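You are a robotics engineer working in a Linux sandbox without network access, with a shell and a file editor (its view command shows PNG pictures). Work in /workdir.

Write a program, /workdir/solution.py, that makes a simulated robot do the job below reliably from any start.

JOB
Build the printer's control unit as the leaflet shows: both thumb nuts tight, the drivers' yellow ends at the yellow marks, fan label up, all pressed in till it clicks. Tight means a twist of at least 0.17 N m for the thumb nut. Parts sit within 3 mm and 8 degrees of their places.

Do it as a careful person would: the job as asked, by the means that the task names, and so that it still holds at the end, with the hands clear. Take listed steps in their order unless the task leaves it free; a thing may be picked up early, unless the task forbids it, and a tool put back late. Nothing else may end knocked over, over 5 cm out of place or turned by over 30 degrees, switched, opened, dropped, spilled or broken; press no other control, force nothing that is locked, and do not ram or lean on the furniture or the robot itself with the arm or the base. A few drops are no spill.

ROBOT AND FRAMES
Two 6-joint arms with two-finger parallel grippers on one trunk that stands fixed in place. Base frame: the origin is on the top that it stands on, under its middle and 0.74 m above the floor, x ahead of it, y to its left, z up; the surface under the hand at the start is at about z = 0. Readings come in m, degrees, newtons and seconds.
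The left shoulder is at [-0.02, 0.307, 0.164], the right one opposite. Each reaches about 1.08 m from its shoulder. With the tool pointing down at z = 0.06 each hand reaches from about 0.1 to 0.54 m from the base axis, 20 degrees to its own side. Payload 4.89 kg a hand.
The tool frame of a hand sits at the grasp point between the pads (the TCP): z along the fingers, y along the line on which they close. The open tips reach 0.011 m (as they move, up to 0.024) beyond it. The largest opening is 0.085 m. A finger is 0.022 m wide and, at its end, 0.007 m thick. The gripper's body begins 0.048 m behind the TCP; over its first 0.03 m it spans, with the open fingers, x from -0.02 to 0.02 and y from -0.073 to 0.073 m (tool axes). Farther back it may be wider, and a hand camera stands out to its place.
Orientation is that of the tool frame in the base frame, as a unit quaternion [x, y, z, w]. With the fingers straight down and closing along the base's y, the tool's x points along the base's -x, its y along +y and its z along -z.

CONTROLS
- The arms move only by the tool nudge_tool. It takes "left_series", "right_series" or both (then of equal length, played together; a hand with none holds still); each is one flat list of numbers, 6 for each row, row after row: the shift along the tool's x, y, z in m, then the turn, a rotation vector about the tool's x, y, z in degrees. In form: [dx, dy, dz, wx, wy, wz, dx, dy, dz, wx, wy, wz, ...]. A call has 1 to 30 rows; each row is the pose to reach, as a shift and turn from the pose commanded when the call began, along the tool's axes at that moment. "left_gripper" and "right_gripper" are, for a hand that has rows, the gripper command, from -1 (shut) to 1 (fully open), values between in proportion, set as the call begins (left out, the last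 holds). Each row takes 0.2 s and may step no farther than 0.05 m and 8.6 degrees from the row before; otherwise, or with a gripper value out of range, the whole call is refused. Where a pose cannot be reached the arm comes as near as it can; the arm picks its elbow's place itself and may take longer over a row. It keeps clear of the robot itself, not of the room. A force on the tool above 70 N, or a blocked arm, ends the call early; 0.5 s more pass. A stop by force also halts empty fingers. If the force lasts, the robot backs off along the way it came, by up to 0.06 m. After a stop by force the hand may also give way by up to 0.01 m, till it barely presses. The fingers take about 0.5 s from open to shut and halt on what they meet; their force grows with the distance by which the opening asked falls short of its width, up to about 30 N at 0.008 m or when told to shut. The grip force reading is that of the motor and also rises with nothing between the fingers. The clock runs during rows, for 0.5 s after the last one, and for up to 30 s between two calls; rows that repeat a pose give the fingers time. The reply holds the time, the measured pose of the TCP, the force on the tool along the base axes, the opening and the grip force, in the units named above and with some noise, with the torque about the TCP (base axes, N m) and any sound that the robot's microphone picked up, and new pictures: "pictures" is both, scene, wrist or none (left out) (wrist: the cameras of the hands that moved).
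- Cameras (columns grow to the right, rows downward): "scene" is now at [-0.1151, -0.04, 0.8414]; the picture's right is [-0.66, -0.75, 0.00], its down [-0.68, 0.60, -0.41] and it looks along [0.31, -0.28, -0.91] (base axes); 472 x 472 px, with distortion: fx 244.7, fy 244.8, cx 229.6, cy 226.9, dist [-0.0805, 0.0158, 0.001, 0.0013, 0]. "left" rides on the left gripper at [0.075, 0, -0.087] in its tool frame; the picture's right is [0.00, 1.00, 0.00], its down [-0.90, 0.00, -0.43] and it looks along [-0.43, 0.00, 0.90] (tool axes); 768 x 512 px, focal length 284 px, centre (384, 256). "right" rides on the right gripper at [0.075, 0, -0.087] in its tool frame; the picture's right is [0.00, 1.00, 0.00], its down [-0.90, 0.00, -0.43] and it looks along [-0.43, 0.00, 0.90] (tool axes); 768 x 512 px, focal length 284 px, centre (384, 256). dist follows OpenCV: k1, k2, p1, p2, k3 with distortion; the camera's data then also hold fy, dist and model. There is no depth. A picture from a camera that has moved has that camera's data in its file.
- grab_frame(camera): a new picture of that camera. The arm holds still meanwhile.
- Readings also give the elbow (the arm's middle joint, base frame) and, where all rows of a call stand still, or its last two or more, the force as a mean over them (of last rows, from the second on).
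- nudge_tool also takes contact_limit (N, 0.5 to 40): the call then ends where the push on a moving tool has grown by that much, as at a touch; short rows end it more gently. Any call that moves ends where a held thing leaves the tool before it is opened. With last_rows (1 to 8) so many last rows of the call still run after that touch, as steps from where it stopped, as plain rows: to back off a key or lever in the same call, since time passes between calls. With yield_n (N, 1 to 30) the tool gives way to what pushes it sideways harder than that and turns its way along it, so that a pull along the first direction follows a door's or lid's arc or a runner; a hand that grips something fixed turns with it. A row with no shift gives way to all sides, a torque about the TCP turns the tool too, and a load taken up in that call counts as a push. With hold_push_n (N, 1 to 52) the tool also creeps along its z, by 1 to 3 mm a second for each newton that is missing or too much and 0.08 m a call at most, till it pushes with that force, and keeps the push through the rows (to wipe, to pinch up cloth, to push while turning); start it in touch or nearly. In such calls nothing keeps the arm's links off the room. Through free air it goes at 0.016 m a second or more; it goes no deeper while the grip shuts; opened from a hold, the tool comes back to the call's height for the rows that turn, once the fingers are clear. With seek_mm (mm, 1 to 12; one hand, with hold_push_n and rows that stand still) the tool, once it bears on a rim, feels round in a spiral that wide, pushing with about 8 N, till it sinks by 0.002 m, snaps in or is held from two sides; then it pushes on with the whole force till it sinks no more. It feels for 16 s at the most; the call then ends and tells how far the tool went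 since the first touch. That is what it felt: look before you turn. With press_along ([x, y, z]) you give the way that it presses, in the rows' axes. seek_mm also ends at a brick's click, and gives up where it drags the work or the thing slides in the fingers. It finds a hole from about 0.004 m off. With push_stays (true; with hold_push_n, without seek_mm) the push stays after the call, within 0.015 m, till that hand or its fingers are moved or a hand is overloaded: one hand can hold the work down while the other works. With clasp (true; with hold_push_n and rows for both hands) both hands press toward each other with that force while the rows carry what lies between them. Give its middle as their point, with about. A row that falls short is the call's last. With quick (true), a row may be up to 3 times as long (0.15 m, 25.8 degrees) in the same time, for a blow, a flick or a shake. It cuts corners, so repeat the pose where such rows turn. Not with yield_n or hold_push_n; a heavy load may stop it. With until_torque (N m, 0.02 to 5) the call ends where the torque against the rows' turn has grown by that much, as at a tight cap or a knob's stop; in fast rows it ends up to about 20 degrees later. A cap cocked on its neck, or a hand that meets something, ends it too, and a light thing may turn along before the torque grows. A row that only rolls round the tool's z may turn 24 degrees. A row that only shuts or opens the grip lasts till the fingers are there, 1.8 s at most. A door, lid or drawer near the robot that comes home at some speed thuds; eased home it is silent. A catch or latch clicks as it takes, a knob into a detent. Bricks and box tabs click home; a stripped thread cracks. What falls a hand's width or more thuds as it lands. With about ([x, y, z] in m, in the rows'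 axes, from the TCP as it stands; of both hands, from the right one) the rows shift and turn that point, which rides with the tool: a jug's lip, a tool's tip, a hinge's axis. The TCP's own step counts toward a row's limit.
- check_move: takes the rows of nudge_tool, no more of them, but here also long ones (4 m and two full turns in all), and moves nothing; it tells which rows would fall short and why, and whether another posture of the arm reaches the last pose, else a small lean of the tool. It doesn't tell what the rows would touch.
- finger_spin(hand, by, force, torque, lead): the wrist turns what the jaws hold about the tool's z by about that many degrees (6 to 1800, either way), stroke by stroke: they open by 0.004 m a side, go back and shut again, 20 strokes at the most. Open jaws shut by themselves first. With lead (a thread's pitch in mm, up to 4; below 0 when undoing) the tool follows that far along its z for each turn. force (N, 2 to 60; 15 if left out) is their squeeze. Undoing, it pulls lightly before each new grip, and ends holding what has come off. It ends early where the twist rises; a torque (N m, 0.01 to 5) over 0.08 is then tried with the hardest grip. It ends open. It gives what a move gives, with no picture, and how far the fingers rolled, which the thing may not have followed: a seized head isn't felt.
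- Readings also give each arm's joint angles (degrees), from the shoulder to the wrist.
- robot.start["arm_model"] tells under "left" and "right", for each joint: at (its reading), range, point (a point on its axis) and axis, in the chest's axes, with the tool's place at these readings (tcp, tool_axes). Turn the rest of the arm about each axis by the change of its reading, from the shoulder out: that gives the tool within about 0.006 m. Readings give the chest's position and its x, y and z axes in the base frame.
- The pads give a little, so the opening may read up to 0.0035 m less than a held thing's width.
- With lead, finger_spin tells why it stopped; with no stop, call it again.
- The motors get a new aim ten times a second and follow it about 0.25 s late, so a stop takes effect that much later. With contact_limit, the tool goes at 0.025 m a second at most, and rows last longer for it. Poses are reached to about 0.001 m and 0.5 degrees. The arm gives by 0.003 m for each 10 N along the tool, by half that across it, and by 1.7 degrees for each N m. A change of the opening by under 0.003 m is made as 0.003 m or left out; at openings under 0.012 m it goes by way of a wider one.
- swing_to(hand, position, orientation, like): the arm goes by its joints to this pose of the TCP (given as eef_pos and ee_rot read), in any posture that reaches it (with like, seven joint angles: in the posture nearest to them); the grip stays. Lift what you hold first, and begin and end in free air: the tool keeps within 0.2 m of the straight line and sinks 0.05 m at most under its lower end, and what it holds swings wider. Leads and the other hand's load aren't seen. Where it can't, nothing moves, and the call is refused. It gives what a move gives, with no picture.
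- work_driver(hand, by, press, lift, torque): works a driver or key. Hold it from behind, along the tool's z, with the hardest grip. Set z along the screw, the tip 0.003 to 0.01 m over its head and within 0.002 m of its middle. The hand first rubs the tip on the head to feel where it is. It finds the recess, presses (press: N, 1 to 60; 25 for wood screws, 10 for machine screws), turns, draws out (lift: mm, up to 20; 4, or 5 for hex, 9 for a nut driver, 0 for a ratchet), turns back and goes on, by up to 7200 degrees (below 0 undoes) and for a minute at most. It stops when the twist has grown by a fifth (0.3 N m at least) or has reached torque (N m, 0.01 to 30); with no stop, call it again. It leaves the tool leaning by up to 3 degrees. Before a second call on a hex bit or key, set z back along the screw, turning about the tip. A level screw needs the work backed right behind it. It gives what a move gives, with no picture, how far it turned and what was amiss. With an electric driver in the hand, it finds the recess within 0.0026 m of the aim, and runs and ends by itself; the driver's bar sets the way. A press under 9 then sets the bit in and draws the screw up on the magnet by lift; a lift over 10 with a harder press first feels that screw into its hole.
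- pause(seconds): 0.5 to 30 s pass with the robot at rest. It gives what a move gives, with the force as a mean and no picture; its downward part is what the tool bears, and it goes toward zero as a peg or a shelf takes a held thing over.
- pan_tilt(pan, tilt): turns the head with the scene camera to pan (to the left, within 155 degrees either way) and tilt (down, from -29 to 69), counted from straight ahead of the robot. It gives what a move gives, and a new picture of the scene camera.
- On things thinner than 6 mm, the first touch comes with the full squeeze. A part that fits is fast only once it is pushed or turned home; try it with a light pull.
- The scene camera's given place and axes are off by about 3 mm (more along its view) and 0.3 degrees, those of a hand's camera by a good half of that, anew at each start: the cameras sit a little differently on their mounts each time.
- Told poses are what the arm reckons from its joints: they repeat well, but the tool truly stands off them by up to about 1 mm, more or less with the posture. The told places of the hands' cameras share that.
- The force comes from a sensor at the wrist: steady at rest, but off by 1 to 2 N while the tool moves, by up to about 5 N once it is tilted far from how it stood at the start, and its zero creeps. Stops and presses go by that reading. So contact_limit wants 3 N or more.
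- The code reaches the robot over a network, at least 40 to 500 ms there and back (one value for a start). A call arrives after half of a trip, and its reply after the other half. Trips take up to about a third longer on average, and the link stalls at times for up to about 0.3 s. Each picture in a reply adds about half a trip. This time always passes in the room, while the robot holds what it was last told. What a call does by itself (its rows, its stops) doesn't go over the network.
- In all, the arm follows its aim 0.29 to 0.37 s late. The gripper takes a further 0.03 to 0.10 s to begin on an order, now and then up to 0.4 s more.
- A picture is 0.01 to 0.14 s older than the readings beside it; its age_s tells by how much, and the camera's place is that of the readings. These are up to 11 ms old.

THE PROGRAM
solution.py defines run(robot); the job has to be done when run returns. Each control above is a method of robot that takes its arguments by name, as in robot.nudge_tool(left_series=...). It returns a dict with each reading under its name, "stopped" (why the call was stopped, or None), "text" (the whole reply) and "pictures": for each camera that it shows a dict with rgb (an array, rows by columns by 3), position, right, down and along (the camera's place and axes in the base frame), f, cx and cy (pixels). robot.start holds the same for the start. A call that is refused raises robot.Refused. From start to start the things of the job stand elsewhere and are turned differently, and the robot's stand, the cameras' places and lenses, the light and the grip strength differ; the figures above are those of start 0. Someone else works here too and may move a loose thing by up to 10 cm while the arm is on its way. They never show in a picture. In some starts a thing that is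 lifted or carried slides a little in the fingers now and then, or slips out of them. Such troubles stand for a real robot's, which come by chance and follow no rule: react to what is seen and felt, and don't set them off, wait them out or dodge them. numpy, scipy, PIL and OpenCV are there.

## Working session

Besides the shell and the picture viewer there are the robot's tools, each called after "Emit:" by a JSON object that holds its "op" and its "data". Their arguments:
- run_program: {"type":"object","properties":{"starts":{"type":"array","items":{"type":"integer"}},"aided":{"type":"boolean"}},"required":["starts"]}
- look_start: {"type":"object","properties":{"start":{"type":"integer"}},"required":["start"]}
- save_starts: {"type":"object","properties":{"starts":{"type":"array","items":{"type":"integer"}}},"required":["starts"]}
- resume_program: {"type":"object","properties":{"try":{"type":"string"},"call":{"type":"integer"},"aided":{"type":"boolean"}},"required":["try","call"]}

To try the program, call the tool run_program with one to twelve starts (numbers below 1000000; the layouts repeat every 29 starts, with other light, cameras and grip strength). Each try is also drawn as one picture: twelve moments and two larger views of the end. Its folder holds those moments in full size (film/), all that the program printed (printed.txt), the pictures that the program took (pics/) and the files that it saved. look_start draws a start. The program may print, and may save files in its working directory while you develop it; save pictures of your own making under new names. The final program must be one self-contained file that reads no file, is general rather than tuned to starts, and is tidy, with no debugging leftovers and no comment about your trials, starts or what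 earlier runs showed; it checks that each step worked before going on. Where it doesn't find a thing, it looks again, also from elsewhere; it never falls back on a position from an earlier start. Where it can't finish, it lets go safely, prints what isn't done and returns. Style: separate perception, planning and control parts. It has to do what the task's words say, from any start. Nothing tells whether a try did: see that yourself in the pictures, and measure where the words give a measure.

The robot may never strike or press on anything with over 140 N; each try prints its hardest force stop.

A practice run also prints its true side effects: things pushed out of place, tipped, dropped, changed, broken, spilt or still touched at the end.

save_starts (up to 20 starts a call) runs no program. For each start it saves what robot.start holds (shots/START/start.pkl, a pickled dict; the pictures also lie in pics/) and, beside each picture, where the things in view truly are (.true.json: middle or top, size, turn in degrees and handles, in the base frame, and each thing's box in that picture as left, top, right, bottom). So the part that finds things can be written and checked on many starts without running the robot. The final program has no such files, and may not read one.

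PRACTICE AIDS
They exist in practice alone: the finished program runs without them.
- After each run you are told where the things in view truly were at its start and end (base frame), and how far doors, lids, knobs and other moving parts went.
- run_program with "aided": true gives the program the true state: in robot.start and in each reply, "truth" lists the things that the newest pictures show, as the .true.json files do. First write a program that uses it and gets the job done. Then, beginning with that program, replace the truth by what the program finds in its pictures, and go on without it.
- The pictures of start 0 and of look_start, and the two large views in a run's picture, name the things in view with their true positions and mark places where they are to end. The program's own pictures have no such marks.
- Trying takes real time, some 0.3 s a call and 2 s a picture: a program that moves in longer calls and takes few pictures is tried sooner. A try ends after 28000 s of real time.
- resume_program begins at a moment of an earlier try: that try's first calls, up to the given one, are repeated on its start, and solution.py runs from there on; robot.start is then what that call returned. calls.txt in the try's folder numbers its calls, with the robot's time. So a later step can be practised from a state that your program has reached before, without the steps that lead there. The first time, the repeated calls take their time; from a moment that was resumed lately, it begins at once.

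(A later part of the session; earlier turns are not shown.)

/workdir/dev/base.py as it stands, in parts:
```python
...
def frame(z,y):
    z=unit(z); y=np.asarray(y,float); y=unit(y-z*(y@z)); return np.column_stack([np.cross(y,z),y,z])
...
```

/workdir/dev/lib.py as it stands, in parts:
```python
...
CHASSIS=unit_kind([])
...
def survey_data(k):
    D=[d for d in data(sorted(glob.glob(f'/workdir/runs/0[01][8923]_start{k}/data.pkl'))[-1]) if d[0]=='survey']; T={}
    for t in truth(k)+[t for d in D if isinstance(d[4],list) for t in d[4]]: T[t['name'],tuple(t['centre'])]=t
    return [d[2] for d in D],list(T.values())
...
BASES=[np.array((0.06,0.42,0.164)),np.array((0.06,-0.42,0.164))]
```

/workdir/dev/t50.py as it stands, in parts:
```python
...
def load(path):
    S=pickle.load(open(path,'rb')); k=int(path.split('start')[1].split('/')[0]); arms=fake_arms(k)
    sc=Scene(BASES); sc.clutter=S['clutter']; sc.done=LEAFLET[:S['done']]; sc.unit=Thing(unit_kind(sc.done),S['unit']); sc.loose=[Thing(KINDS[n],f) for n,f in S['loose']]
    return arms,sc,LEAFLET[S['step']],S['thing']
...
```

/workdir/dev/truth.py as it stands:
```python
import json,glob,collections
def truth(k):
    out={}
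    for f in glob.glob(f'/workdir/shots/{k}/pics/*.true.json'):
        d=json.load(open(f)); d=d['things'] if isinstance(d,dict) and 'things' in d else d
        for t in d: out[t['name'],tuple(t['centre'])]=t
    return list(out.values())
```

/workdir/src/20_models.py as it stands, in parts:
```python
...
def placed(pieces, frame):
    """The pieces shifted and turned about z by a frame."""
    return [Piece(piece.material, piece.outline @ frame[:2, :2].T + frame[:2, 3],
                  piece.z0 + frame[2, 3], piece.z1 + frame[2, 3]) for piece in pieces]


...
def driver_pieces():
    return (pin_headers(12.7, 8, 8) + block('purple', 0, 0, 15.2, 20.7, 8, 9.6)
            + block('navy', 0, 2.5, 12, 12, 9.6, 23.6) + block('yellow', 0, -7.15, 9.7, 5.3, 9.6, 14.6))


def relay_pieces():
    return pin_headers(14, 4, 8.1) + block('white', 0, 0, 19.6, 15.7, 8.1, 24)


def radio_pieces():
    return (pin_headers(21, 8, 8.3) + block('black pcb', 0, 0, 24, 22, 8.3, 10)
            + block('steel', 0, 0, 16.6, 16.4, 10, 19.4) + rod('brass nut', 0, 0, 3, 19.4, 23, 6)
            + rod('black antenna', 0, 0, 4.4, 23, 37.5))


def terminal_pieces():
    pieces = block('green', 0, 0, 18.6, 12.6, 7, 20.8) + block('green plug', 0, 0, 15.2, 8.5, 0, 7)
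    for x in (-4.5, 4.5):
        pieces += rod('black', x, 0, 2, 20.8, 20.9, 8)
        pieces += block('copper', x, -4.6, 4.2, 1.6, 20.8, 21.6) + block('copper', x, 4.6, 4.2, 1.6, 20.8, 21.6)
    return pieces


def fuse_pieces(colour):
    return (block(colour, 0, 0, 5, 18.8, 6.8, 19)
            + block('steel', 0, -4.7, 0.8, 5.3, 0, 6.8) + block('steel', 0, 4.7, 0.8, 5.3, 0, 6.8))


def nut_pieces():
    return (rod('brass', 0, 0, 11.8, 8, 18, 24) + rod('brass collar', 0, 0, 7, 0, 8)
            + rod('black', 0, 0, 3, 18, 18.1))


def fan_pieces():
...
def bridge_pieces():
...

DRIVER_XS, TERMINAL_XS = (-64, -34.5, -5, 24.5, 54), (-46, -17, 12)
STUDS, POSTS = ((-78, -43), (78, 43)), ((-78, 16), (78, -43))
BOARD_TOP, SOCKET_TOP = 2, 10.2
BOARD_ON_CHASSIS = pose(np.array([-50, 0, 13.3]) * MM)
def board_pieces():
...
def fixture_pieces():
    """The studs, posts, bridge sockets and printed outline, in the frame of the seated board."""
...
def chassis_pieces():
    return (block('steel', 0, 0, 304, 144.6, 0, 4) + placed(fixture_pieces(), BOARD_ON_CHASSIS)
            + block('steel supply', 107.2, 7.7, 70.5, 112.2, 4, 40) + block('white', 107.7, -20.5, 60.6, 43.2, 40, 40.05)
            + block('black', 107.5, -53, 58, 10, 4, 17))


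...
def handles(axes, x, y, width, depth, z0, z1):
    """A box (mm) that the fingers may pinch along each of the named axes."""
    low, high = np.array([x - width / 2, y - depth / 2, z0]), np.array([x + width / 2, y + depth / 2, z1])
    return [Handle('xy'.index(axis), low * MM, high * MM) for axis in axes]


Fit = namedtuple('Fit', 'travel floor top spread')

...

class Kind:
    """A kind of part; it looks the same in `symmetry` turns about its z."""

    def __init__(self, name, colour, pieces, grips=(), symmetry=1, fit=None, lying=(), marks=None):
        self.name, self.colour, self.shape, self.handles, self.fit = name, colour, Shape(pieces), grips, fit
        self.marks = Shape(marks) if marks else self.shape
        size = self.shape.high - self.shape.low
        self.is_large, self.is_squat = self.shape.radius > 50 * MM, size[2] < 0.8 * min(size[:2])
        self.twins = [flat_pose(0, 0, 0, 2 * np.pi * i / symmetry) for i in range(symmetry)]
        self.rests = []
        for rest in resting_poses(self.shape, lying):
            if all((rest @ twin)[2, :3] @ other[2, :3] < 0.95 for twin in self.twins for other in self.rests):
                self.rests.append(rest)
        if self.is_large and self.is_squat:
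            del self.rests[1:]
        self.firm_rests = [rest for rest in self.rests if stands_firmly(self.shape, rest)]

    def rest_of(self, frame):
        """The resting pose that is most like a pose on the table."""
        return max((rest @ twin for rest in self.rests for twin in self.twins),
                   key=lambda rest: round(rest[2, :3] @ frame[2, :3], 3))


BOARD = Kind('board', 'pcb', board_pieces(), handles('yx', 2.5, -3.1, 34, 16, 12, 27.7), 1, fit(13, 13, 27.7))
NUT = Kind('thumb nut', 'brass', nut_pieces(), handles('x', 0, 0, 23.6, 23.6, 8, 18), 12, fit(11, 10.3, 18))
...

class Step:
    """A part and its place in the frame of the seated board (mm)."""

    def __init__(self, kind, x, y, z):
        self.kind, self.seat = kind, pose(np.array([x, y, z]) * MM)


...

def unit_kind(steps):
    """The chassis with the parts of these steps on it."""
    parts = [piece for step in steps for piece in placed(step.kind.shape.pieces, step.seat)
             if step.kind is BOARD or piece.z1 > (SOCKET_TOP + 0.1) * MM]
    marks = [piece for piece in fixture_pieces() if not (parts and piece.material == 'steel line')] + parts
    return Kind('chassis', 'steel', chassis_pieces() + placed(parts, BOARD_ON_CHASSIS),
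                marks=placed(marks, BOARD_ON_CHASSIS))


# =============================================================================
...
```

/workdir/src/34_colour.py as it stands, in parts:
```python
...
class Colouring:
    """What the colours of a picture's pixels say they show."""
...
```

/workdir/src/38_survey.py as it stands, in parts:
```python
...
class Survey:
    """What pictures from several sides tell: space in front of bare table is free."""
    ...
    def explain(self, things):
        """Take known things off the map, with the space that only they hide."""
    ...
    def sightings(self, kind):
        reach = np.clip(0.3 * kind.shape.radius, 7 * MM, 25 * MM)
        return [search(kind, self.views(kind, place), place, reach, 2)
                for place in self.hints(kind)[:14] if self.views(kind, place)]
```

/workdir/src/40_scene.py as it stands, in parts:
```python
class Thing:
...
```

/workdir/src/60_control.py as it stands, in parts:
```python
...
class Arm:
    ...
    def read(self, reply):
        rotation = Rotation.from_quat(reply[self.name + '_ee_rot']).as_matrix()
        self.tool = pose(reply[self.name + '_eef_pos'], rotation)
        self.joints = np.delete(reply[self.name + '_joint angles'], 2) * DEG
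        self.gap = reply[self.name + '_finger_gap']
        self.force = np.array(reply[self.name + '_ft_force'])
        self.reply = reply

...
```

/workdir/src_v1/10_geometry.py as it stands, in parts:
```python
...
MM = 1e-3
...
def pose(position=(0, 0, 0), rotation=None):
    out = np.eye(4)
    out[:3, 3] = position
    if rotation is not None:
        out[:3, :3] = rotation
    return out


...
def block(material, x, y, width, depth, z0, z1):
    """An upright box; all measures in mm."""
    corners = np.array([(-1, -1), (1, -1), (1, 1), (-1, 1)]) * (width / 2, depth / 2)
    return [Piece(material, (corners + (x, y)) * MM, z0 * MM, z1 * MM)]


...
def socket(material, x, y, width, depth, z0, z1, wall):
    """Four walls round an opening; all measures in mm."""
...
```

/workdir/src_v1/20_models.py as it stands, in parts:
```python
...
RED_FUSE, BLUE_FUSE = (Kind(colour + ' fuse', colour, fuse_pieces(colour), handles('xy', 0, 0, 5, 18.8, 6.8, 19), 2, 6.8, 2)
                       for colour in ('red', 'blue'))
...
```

```bash
cd /workdir && grep -v "search\|^\[[0-9]* [0-9]*s\] \[" runs/011_start1/log.txt | cut -c1-260 | head -150
```

```text
[13 50s] unit True 0.75 [ 1.4  1.3 -1.1] [0.1 0.2 0.2] z -0.5 0.3s
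[13 50s] ===== board
[13 50s] plan board left True short 0.0 lean 20 20 w 16.0 area 282 0.6s
[19 68s] gap 0.0161 force [ 1.8  0.3 -1.4]
[20 72s] inhand board 0.63 [-0.1  0.6 -0.2] [ 0.6 -0.2  0.2]
[20 72s] unit True 0.86 [-0.3  0.2  0.8] [ 0.1 -0.3 -0.1] z 0.6 0.4s
[21 75s] inhand board 0.68 [-0.3 -0.1 -0. ] [ 0.   0.2 -0.1]
[21 75s] unit True 0.89 [ 0.1  0.  -1.6] [-0.   0.  -0.1] z -1.0 0.4s
[22 77s] lined [ 0.  -0.  16.4] [0.2 0.1 0.2] F [ 0.1 -0.3 -0.7] 0.0161 left joints allow a turn about the tool's z of: [310.0, -40.0]
[23 80s] down [-0.1 -0.2  1. ] [-0.2 -0.2  0.2] F [-0.9 -0.1  0.1] 0.0161 left joints allow a turn about the tool's z of: [310.0, -40.0] | stopped in row 11 (left hand): the force on the tool changed by as much as was asked; the commanded pose now lies on the 
[24 82s] push [-0.2 -0.2  0.7] [-0.3 -0.1  0.2] F [-2.2  1.9  6.8] 0.0161 left joints allow a turn about the tool's z of: [310.0, -40.0]
[26 86s] rose left joints allow a turn about the tool's z of: [310.0, -40.0]
[27 88s] unit True 0.67 [-0.  -0.2  0.5] [-0.1 -0.4  0.3] z -0.2 0.3s
[27 88s] seated 0.66 [-0.  -0.   0.1] [-0.1 -0.1  0. ]
[27 88s] ===== thumb nut
[28 92s] plan thumb nut left True short 0.0 lean 0 0 w 23.6 area 159 0.4s
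[34 107s] gap 0.0223 force [-0.2 -0.7 -0.4]
[35 110s] inhand thumb nut 0.78 [-1.  -0.1  2.8] [-0.  -0.1 -0. ]
[35 110s] unit True 0.61 [-1.1 -0.6 -0.3] [0.3 0.4 0.1] z -0.9 0.7s
[36 113s] inhand thumb nut 0.74 [-0.4  0.1 -0.2] [ 0.1 -1.5 -0.1]
[36 113s] unit True 0.58 [ 0.2 -0.3  0.3] [-0.   0.  -0.1] z -0.6 1.1s
[37 115s] lined [ 0.1 -0.4 14.1] [ 0.2  0.  -0. ] F [ 0.5 -0.3  0.4] 0.0223 left joints allow a turn about the tool's z of: [220.0, -120.0]
[38 118s] down [-0.1 -0.3  3. ] [ 0.1  0.1 -0. ] F [ 0.2 -0.1  0.5] 0.0223 left joints allow a turn about the tool's z of: [220.0, -120.0] | stopped in row 8 (left hand): the force on the tool changed by as much as was asked; the commanded pose now lies on the
[39 181s] spin [ 0.5  3.4 -0.9] [ -0.8  -5.6 159.9] F [ 0.6 -0.9  0.1] 0.0343 fingers rolled: 1100.0 | strokes: 7
[40 242s] spin [ 0.6  3.6 -3.7] [ -0.7  -4.9 160.3] F [-1.  -0.6  0.3] 0.0343 fingers rolled: 900.0 | strokes: 6
[41 274s] spin [-1.5 -0.3 -3.6] [  0.3   0.5 -30. ] F [-0.2 -0.8  0.9] 0.0343 fingers rolled: 181.0 | strokes: 4 | stopped: the twist at the wrist rose to the torque asked for
[43 277s] rose left joints allow a turn about the tool's z of: [190.0, -150.0]
[44 278s] unit True 0.65 [-1.   0.3  0.2] [ 0.   0.1 -0.2] z -0.5 1.4s
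[44 278s] seated 0.82 [-0.1  0.1  0. ] [-0. -0.  0.]
[44 278s] ===== thumb nut
[45 282s] plan thumb nut left True short 0.0 lean 0 0 w 23.6 area 159 0.4s
[50 294s] gap 0.024 force [ 0.1 -0.8 -0.9]
[51 297s] inhand thumb nut 0.69 [-0.6 -0.2  0.9] [ 0.1 -1.6 -0.1]
[51 297s] unit True 0.45 [5.  5.1 5.1] [-0.1  0.   0.3] z 4.6 1.3s
[53 301s] inhand thumb nut 0.65 [-0.3 -0.1  0.5] [ 0.  -0.7 -0. ]
[53 301s] unit True 0.44 [0.  0.4 0.2] [ 0.1 -0.3 -0.2] z 5.1 1.6s
[54 304s] lined [ 0.5 -0.6 14.1] [-0.2 -0.1  0.4] F [ 0.4 -0.5  0.3] 0.024 left joints allow a turn about the tool's z of: [220.0, -120.0]
[55 307s] down [ 0.1  0.4 -1.4] [ 0.2 -0.1  0. ] F [-0.8 -0.8  2. ] 0.024 left joints allow a turn about the tool's z of: [220.0, -120.0]
[56 327s] spin [ 1.8 -2.7 -4.4] [  0.3   1.4 -20. ] F [ 0.5 -0.3  0.8] 0.0 fingers rolled: 200.0 | strokes: 2 | stopped: the grip shut on nothing
[57 329s] spin [ 1.8 -2.7 -4.4] [  0.3   1.4 -20. ] F [0.3 0.  0.6] 0.0 fingers rolled: 0.0 | strokes: 0 | stopped: the jaws are shut, and hold nothing
[58 332s] spin [ 1.8 -2.7 -4.4] [  0.3   1.4 -20. ] F [ 0.7 -0.3  0.9] 0.0 fingers rolled: 0.0 | strokes: 0 | stopped: the jaws are shut, and hold nothing
[60 335s] rose left joints allow a turn about the tool's z of: [200.0, -140.0]
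[62 338s] unit True 0.67 [-4.1 -5.8 -5.5] [ 0.   0.5 -0. ] z -0.9 1.3s
[62 338s] seated 0.3 [-0.   0.   9.7] [-0.  0. -0.]
[62 338s] ===== driver
[64 356s] plan driver right False short 0.0 lean 48 49 w 20.7 area 23 0.8s
[69 371s] gap 0.0204 force [ 1.1 -0.3 -1.7]
[70 375s] inhand driver 0.82 [-1.   0.3  2.6] [-0.1  1.2  0.2]
[75 385s] plan driver right True short 0.0 lean 20 20 w 12.0 area 138 0.1s
[81 399s] gap 0.012 force [ 0.8 -0.2 -0.6]
[82 402s] inhand driver 0.53 [-0.4 -0.4 -0.9] [-0.1 -4.7  0.1]
[82 402s] unit True 0.58 [ 0.4 -0.1  0.7] [-0.3 -0.6  0.2] z 0.3 2.3s
[83 405s] inhand driver 0.48 [-0.4 -0.1 -0.3] [-0.  -1.4  0. ]
[83 405s] unit True 0.52 [0.  0.4 0.1] [-0.1  0.  -0.4] z 0.4 1.6s
[84 408s] lined [-0.4  0.1  8. ] [0.2 0.2 0.1] F [ 0.8 -0.1 -0.6] 0.012 right joints allow a turn about the tool's z of: [150.0, -190.0]
[85 409s] down [-0.1 -0.3  6.1] [0.2 0.1 0.1] F [ 1.2 -0.4 -0.5] 0.012 right joints allow a turn about the tool's z of: [150.0, -190.0] | stopped in row 3 (right hand): the force on the tool changed by as much as was asked; the commanded pose now lies on the r
[86 420s] push10 [0.8 0.1 3. ] [-0.3  0.6 -0. ] F [ 0.  -0.4  0.3] 0.012 right joints allow a turn about the tool's z of: [150.0, -190.0] | the right tool went since the first touch: [-0.0006, 0.0013, -0.0032] | stopped in row 8 (right hand): it sank and bears
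[87 423s] push18 [ 0.4 -0.1  1.8] [-0.2  0.5  0.1] F [-4.3 -1.5 17.6] 0.012 right joints allow a turn about the tool's z of: [150.0, -190.0]
[88 425s] push28 [ 0.4 -0.   1.6] [-0.1  0.5  0.1] F [-6.7 -2.6 27.6] 0.012 right joints allow a turn about the tool's z of: [150.0, -190.0]
[89 428s] push36 [0.6 0.4 0.8] [0.3 0.5 0. ] F [-10.9  -2.2  36.3] 0.012 right joints allow a turn about the tool's z of: [150.0, -190.0] | heard: snap
[91 431s] rose right joints allow a turn about the tool's z of: [150.0, -190.0]
[93 435s] unit True 0.67 [-0.   0.4 -0.4] [0.3 0.4 0.1] z -0.4 1.1s
[93 435s] seated 0.71 [ 0.  -0.1  0.3] [-0.  0. -0.]
[93 435s] ===== driver
[94 438s] plan driver right False short 0.0 lean 41 56 w 20.7 area 26 0.7s
[99 454s] gap 0.0204 force [ 1.4 -0.8 -1.2]
[101 461s] inhand driver 0.3 [-0.2 -0.4  0.1] [-0.2  3.6 -0. ]
[105 468s] plan driver right True short 0.0 lean 20 20 w 20.7 area 14 0.1s
[111 482s] gap 0.0204 force [ 0.9 -0.4 -0.6]
[112 484s] inhand driver 0.5 [ 0.5 -0.6  0.3] [-0.3  1.1 -0.1]
[112 484s] unit True 0.67 [ 0.8 -0.9 -0.8] [ 0.  -0.3  0. ] z -0.9 1.6s
[113 488s] inhand driver 0.51 [-0.9 -0.5  0.6] [-0.2 -1.  -0.1]
[113 488s] unit True 0.62 [0.2 0.2 0.2] [ 0.2 -0.   0. ] z -0.7 1.4s
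[114 490s] lined [-0.6 -0.2  7.7] [ 0.2  0.2 -0.2] F [ 0.9 -0.5 -0.1] 0.0204 right joints allow a turn about the tool's z of: [210.0, -130.0]
[115 492s] down [0.5 0.1 1.5] [ 0.3  0.1 -0.1] F [ 0.8 -0.1  1. ] 0.0204 right joints allow a turn about the tool's z of: [210.0, -130.0] | stopped in row 6 (right hand): the force on the tool changed by as much as was asked; the commanded pose now lies on the
[116 494s] push10 [0.9 0.  1.3] [ 0.2  0.2 -0. ] F [-0.7 -1.6 10.2] 0.0204 right joints allow a turn about the tool's z of: [210.0, -130.0]
[117 497s] push18 [ 0.7  0.5 -0.2] [ 0.3  0.3 -0.1] F [-3.9 -0.7 17.5] 0.0204 right joints allow a turn about the tool's z of: [210.0, -130.0] | heard: snap
[118 499s] push28 [ 0.8  0.5 -0.6] [ 0.3  0.3 -0.1] F [-4.4 -3.6 29.3] 0.0204 right joints allow a turn about the tool's z of: [210.0, -130.0]
[119 502s] push36 [ 0.8  0.4 -1.7] [ 0.3  0.3 -0.1] F [-5.8 -5.4 36.1] 0.0211 right joints allow a turn about the tool's z of: [210.0, -130.0]
[121 505s] rose right joints allow a turn about the tool's z of: [210.0, -130.0]
[123 508s] unit True 0.68 [-0.1 -0.2  1.1] [-0.4 -0.4 -0.1] z 0.7 0.9s
[123 508s] seated 0.82 [-0.  -0.1 -0.5] [ 0. -0. -0.]
[123 508s] ===== driver
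[124 512s] TROUBLE no plan
Traceback (most recent call last):
  File "solution.py", line 1825, in run
    hold,tr,twin=fetch(cell,step); arm=hold.arm
                 ~~~~~^^^^^^^^^^^
  File "solution.py", line 1802, in fetch
    dump(cell,step,thing); sc.loose.remove(thing); raise Trouble('no plan')
                                                   ^^^^^^^^^^^^^^^^^^^^^^^^
<run_path>.Trouble: no plan

[126 517s] ===== driver
[127 519s] plan driver right False short 0.0 lean 35 35 w 20.7 area 52 3.8s
[129 530s] PICKFAIL the driver is not where it was 0.0665
[143 603s] unit True 0.7 [0.9 1.3 0.3] [0.1 0.1 0.1] z 0.2 0.8s
[144 613s] plan driver right False short 0.0 lean 41 56 w 20.7 area 26 0.3s
[145 620s] PICKFAIL the driver is not where it was 0.0665
[159 687s] unit True 0.7 [0.9 1.  0. ] [ 0.1 -0.   0.1] z 0.2 1.0s
[160 696s] TROUBLE no plan
Traceback (most recent call last):
  File "solution.py", line 1825, in run
    hold,tr,twin=fetch(cell,step); arm=hold.arm
                 ~~~~~^^^^^^^^^^^
  File "solution.py", line 1802, in fetch
    dump(cell,step,thing); sc.loose.remove(thing); raise Trouble('no plan')
                                                   ^^^^^^^^^^^^^^^^^^^^^^^^
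<run_path>.Trouble: no plan

[162 701s] ===== driver
[163 703s] plan driver right False short 0.0 lean 41 56 w 20.7 area 26 0.5s
[164 710s] PICKFAIL the driver is not where it was 0.066
[178 785s] unit True 0.7 [ 1.4  1.4 -1.1] [0.2 0.  0.3] z 0.2 0.7s
[179 794s] TROUBLE no plan
Traceback (most recent call last):
  File "solution.py", line 1825, in run
    hold,tr,twin=fetch(cell,step); arm=hold.arm
                 ~~~~~^^^^^^^^^^^
  File "solution.py", line 1802, in fetch
    dump(cell,step,thing); sc.loose.remove(thing); raise Trouble('no plan')
                                                   ^^^^^^^^^^^^^^^^^^^^^^^^
<run_path>.Trouble: no plan

[181 800s] ===== radio
[182 814s] plan radio left False short 0.0 lean 0 0 w 16.6 area 97 1.2s
[188 834s] gap 0.0168 force [-0.1 -0.6 -0.3]
[189 838s] inhand radio 0.82 [-0.4  0.2 -1. ] [ 0.1 -0.7 -0.1]
[193 847s] plan radio left True short 0.0 lean 65 35 w 16.6 area 44 0.1s
[193 847s] PICKFAIL no way for the left arm 0.0247
[206 916s] unit True 0.7 [0.7 1.1 0.5] [ 0.1  0.1 -0. ] z 0.3 1.1s
[207 931s] plan radio left True short 0.0 lean 65 35 w 16.6 area 44 0.1s
[208 939s] PICKFAIL no way for the left arm 0.0847
[221 1007s] unit True 0.7 [1.2 1.4 0.3] [ 0.1 -0.   0.1] z 0.3 0.7s
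[222 1020s] plan radio left True short 0.0 lean 65 35 w 16.6 area 44 0.1s
[223 1029s] PICKFAIL no way for the left arm 0.0852
[236 1098s] unit True 0.7 [1.1 0.5 0.2] [0.1 0.  0. ] z 0.2 0.9s
[237 1111s] plan radio left True short 0.0 lean 65 35 w 16.6 area 44 0.1s
[238 1119s] PICKFAIL no way for the left arm 0.0852
[251 1182s] unit True 0.69 [ 1.4  1.3 -1.3] [0.2 0.1 0.3] z 0.0 1.1s
[252 1198s] plan radio left True short 0.0 lean 65 35 w 16.6 area 44 0.2s
[253 1207s] PICKFAIL no way for the left arm 0.0847
[266 1275s] unit True 0.71 [0.8 0.9 0.4] [0.1 0.1 0. ] z 0.4 1.5s
[266 1275s] TROUBLE too many
Traceback (most recent call last):
  File "solution.py", line 1825, in run
    hold,tr,twin=fetch(cell,step); arm=hold.arm
                 ~~~~~^^^^^^^^^^^
  File "solution.py", line 1813, in fetch
    raise Trouble('too many')
```

```bash
cd /workdir && python - <<'E'
import sys; sys.path.insert(0,'dev')
from truth import truth
for k in (0,1,2,5):
    for t in truth(k):
        if 'stand' in t['name'] or 'fuse' in t['name']: print(k,{a:b for a,b in t.items() if a not in('box',)})
E
ls runs/011_start1/pics | head -20; head -30 runs/011_start1/calls.txt | cut -c1-150; ls shots | wc -l; cat dev/t50.py
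```

```text
0 {'name': 'blade fuse', 'centre': [0.431, -0.474, 0.003], 'size': [0.005, 0.019, 0.019], 'yaw': 175.0, 'tilt': 90, 'foot_top_z': [0.0, 0.005]}
0 {'name': 'blade fuse', 'centre': [0.628, -0.14, 0.003], 'size': [0.005, 0.019, 0.019], 'yaw': 82.0, 'tilt': 90, 'foot_top_z': [0.0, 0.005]}
1 {'name': 'blade fuse', 'centre': [0.317, 0.224, 0.003], 'size': [0.005, 0.019, 0.019], 'yaw': -33.0, 'tilt': 90, 'foot_top_z': [0.0, 0.005]}
1 {'name': 'blade fuse', 'centre': [0.436, -0.116, 0.003], 'size': [0.005, 0.019, 0.019], 'yaw': 83.0, 'tilt': 90, 'foot_top_z': [0.0, 0.005]}
1 {'name': 'fuse stand', 'centre': [0.353, 0.131, 0.006], 'size': [0.072, 0.04, 0.012], 'yaw': -90.0, 'tilt': 0, 'foot_top_z': [0.0, 0.012]}
2 {'name': 'blade fuse', 'centre': [0.08, -0.539, 0.003], 'size': [0.005, 0.019, 0.019], 'yaw': 90.0, 'tilt': 90, 'foot_top_z': [0.0, 0.005]}
2 {'name': 'blade fuse', 'centre': [0.428, -0.465, 0.003], 'size': [0.005, 0.019, 0.019], 'yaw': 99.0, 'tilt': 90, 'foot_top_z': [0.0, 0.005]}
5 {'name': 'blade fuse', 'centre': [0.33, 0.247, 0.003], 'size': [0.005, 0.019, 0.019], 'yaw': -95.0, 'tilt': 90, 'foot_top_z': [0.0, 0.005]}
5 {'name': 'fuse stand', 'centre': [0.353, 0.131, 0.006], 'size': [0.072, 0.04, 0.012], 'yaw': -90.0, 'tilt': 0, 'foot_top_z': [0.0, 0.012]}
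000_left.json
000_left.png
000_right.json
000_right.png
000_scene.json
000_scene.png
004_left.json
004_left.png
005_left.json
005_left.png
006_left.json
006_left.png
008_left.json
008_left.png
011_right.json
011_right.png
012_right.json
012_right.png
014_right.json
014_right.png
1 2.2 s nudge_tool
2 5.6 s nudge_tool
3 7.4 s nudge_tool
4 9.9 s nudge_tool
5 12.8 s nudge_tool
6 16.6 s nudge_tool
7 18.7 s nudge_tool
8 22.5 s nudge_tool
9 25.4 s nudge_tool
10 27.5 s nudge_tool
11 30.4 s nudge_tool
12 34.1 s nudge_tool
13 50.4 s nudge_tool
14 56.2 s nudge_tool
15 58.8 s nudge_tool
16 62.9 s nudge_tool
17 65.4 s nudge_tool
18 66.6 s nudge_tool
19 68.2 s nudge_tool
20 72.2 s nudge_tool
21 75.0 s nudge_tool
22 77.2 s nudge_tool
23 80.1 s nudge_tool
24 82.5 s nudge_tool
25 84.1 s nudge_tool
26 85.9 s nudge_tool
27 87.7 s nudge_tool
28 92.2 s nudge_tool
29 96.9 s nudge_tool
30 99.7 s nudge_tool
29
exec(open('/workdir/dev/lib.py').read())
def load(path):
    S=pickle.load(open(path,'rb')); k=int(path.split('start')[1].split('/')[0]); arms=fake_arms(k)
    sc=Scene(BASES); sc.clutter=S['clutter']; sc.done=LEAFLET[:S['done']]; sc.unit=Thing(unit_kind(sc.done),S['unit']); sc.loose=[Thing(KINDS[n],f) for n,f in S['loose']]
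    return arms,sc,LEAFLET[S['step']],S['thing']
def hm(T,marks=()):
    im=cv2.applyColorMap(np.uint8(np.clip(np.sqrt(T.coarse/0.3),0,1)*255),cv2.COLORMAP_JET)[...,::-1].copy()
    for m in marks: c=((m[:2]-MAP_LOW)/MAP_CELL).astype(int); cv2.circle(im,(int(c[1]),int(c[0])),3,(255,255,255),1)
    return im[::-1,::-1][25:225,40:440]
if __name__=='__main__':
  ims=[]
  for path in sorted(glob.glob('/workdir/runs/011_start*/state*.pkl')):
    arms,sc,step,f=load(path); kind=step.kind; T=sc.terrain(); P=TransferPlanner(arms,T,kind,sc.seat(step))
    print(path[14:],kind.name,f[:3,3],f[2,:3].round(1),round(yaw_of(f)/DEG),'unit',sc.unit.frame[:2,3],round(yaw_of(sc.unit.frame)/DEG))
    from collections import Counter
    C=Counter()
    for rest in kind.firm_rests:
      for tw in kind.twins[:4]:
        for g in grasps_between(kind,table_floor(kind,f),table_floor(kind,rest@tw)):
          for a in arms:
            tool=f@g.frame; low,high=(a.chain.solve(shifted(tool,UP*l),6*DEG) for l in (0,0.08))
            if low is None or high is None: C[a.name,'ik']+=1; continue
            sp=a.chain.spheres(low); pads,body=gripper_points(round((g.width+2*SIDE_ROOM)/MM))
            why='pads' if T.room(apply(tool,pads),'pads')<0.0003 else 'body' if T.room(apply(tool,body),'body')<0.0025 else 'links' if T.room_for_links(sp)<0 else 'robot' if not clear_of_robot(sp,a.other.parked) else 'ok'
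            C[a.name,why]+=1
    print('   ',dict(C)); ims.append(hm(T,[f[:3,3]]))
  while len(ims)%4: ims.append(ims[0]*0)
  vw.save('a',np.vstack([np.hstack(ims[i:i+4]) for i in range(0,len(ims),4)]))
```

```bash
cd /workdir && python - <<'E'
import re
p='src/20_models.py'; s=open(p).read()
s=s.replace('''DRIVER_XS, TERMINAL_XS =''','''HOLDER_XS = (-20.1, 20.1)


def stand_pieces():
    pieces = block('steel', 0, 0, 72, 40, 0, 4.3)
    for x in HOLDER_XS:
        pieces += socket('steel holder', x, 0, 8.4, 22.5, 4.3, 12, 2.3) + block('black', x, 0, 2.4, 17, 4.3, 9)
    return pieces


DRIVER_XS, TERMINAL_XS =''')
a=s.index("Fit = namedtuple"); b=s.index("class Kind:")
s=s[:a]+'''Fit = namedtuple('Fit', 'travel catch floor top spread')


def fit(travel, catch, floor, top, spread=0):
    """How a part goes into its place, in mm: how far it sinks in all, under what height it is surely
    in, how high above its foot the fingers stay, and how high and far apart they can press on it."""
    return Fit(*np.multiply((travel, catch, floor, top, spread), MM))


'''+s[b:]
a=s.index("BOARD = Kind("); b=s.index("class Step:")
s=s[:a]+'''BOARD = Kind('board', 'pcb', board_pieces(), handles('yx', 2.5, -3.1, 34, 16, 12, 27.7), 1, fit(13, 3, 13, 27.7))
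NUT = Kind('thumb nut', 'brass', nut_pieces(), handles('x', 0, 0, 23.6, 23.6, 8, 18), 12, fit(11, 7, 10.3, 18))
DRIVER = Kind('driver', 'navy', driver_pieces(),
              handles('x', 0, 2.5, 12, 12, 9.6, 23.6) + handles('y', 0, 0, 15.2, 20.7, 5.9, 9.6),
              1, fit(5.9, 3.7, 10, 23.6))
RADIO = Kind('radio', 'black', radio_pieces(),
             handles('xy', 0, 0, 16.6, 16.4, 10, 19.4) + handles('x', 0, 0, 24, 21, 5.9, 10),
             2, fit(5.9, 3.7, 10.3, 19.4, 12), [(0, 100)])
RELAY = Kind('relay', 'white', relay_pieces(), handles('xy', 0, 0, 19.6, 15.7, 8.1, 24), 2, fit(5.9, 3.7, 9, 24))
TERMINAL = Kind('terminal block', 'green', terminal_pieces(), handles('xy', 0, 0, 18.6, 12.6, 7, 20.8),
                2, fit(7, 4.4, 9.5, 21.2))
FUSES = RED_FUSE, BLUE_FUSE = [
    Kind(colour + ' fuse', colour, fuse_pieces(colour), handles('xy', 0, 0, 5, 18.8, 6.8, 19),
         2, fit(6.8, 4.2, 8, 19)) for colour in ('red', 'blue')]
BRIDGE = Kind('fan bridge', 'orange', bridge_pieces(),
              handles('x', 0, 0, 52, 24, 42, 54) + handles('y', 0, -62, 52, 4, 8.3, 42)
              + handles('y', 0, 62, 52, 4, 8.3, 42), 2, fit(8.3, 4.8, 12, 54, 34))
FAN = Kind('fan', 'black', fan_pieces(), handles('xy', 0, 0, 50, 50, 0, 15), 4, fit(10, 6, 3, 15, 42))
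STAND = Kind('fuse stand', 'steel', stand_pieces(), symmetry=2)
HOLDERS = [pose(np.array([x, 0, 5.2]) * MM) for x in HOLDER_XS]


'''+s[b:]
s=s.replace('''    """A part and its place in the frame of the seated board (mm)."""

    def __init__(self, kind, x, y, z):
        self.kind, self.seat = kind, pose(np.array([x, y, z]) * MM)''','''    """A part and its seat on the chassis, given in the frame of the seated board (mm)."""

    def __init__(self, kind, x, y, z):
        self.kind, self.seat = kind, BOARD_ON_CHASSIS @ pose(np.array([x, y, z]) * MM)''')
a=s.index("def unit_kind(steps):"); b=s.index("# ====",a)
s=s[:a]+'''def unit_kind(steps):
    """The chassis with the parts of these steps on it."""
    parts = [piece for step in steps for piece in placed(step.kind.shape.pieces, step.seat)
             if step.kind is BOARD or piece.z1 > BOARD_ON_CHASSIS[2, 3] + (SOCKET_TOP + 0.1) * MM]
    marks = [piece for piece in fixture_pieces() if not (parts and piece.material == 'steel line')]
    return Kind('chassis', 'steel', chassis_pieces() + parts, marks=placed(marks, BOARD_ON_CHASSIS) + parts)


'''+s[b:]
open(p,'w').write(s)
E
cat > /tmp/t61.py <<'E'
exec(open('/workdir/dev/lib.py').read())
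print(STAND.is_large,STAND.is_squat,len(STAND.rests),STAND.shape.radius)
for k in map(int,sys.argv[1:]):
    P,T=survey_data(k); t0=time.time(); sv=Survey([Colouring(p) for p in P],BASES)
    S=pickle.load(open(f'/workdir/dev/cache/{k}.pkl','rb')); sv.explain([Thing(CHASSIS,S['unit'])])
    st=[t['centre'] for t in T if 'stand' in t['name']]
    t1=time.time(); C=sorted(sv.sightings(STAND),key=lambda s:-s.worth)
    print(k,st[:1],[(c.frame[:3,3].round(3).tolist(),round(c.likeness,2),round(float(c.agreement),2),round(float(c.bareness),2)) for c in C[:3]],len(C),f'{time.time()-t1:.0f}s',flush=True)
E
cp /tmp/t61.py dev/t61.py; OMP_NUM_THREADS=1 python dev/t61.py 4 5 6 7 8 9 10 11 12 13
```

```text
False True 2 0.041617304093369625
4 [] [([0.403, -0.112, -0.0], 0.46, 0.57, 0.96), ([0.406, 0.475, 0.0], 0.41, 0.82, 0.41), ([0.423, -0.515, 0.0], 0.16, -0.06, 0.94)] 9 8s
5 [[0.353, 0.131, 0.006]] [([0.355, 0.13, 0.0], 0.59, 0.66, 1.0), ([0.433, -0.149, 0.0], 0.17, 0.01, 0.87), ([0.52, 0.505, 0.0], 0.3, -0.13, 0.67)] 6 4s
6 [] [([0.404, -0.218, 0.0], 0.57, 0.68, 1.0), ([0.455, -0.452, 0.0], 0.11, -0.01, 0.93), ([0.535, -0.35, 0.012], 0.16, -0.0, 0.56)] 11 10s
7 [] [([0.354, 0.135, 0.0], 0.56, 0.57, 1.0), ([0.434, -0.086, 0.0], 0.13, -0.05, 0.91), ([0.412, -0.399, 0.0], 0.24, -0.53, 0.82)] 4 4s
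8 [] [([0.404, 0.085, 0.0], 0.45, 0.55, 0.99), ([0.461, -0.213, 0.0], 0.12, -0.04, 0.95), ([0.421, 0.472, 0.0], 0.31, -0.54, 0.96)] 7 6s
9 [] [([0.403, -0.218, 0.0], 0.58, 0.65, 1.0), ([0.472, -0.49, 0.0], 0.19, -0.02, 0.91), ([0.309, 0.468, 0.0], 0.44, 0.23, 0.24)] 11 9s
10 [] [([0.405, -0.321, 0.0], 0.48, 0.54, 1.0), ([0.028, -0.972, 0.0], 0.48, 0.53, 0.68), ([0.504, -0.584, 0.0], 0.24, -0.17, 0.8)] 7 6s
11 [] [([0.404, 0.09, 0.0], 0.41, 0.56, 0.94), ([0.501, -0.256, 0.0], 0.18, -0.03, 0.86), ([0.415, 0.468, 0.0], 0.35, -0.63, 0.91)] 8 7s
12 [] [([0.403, -0.217, 0.0], 0.56, 0.64, 1.0), ([0.482, -0.535, 0.0], 0.09, -0.01, 0.96), ([0.472, -0.691, 0.0], 0.35, -0.55, 0.81)] 9 8s
13 [] [([0.404, 0.135, 0.0], 0.48, 0.55, 1.0), ([0.513, -0.179, 0.0], 0.1, -0.01, 0.87), ([0.359, 0.455, 0.0], 0.14, -0.58, 0.91)] 5 4s
```

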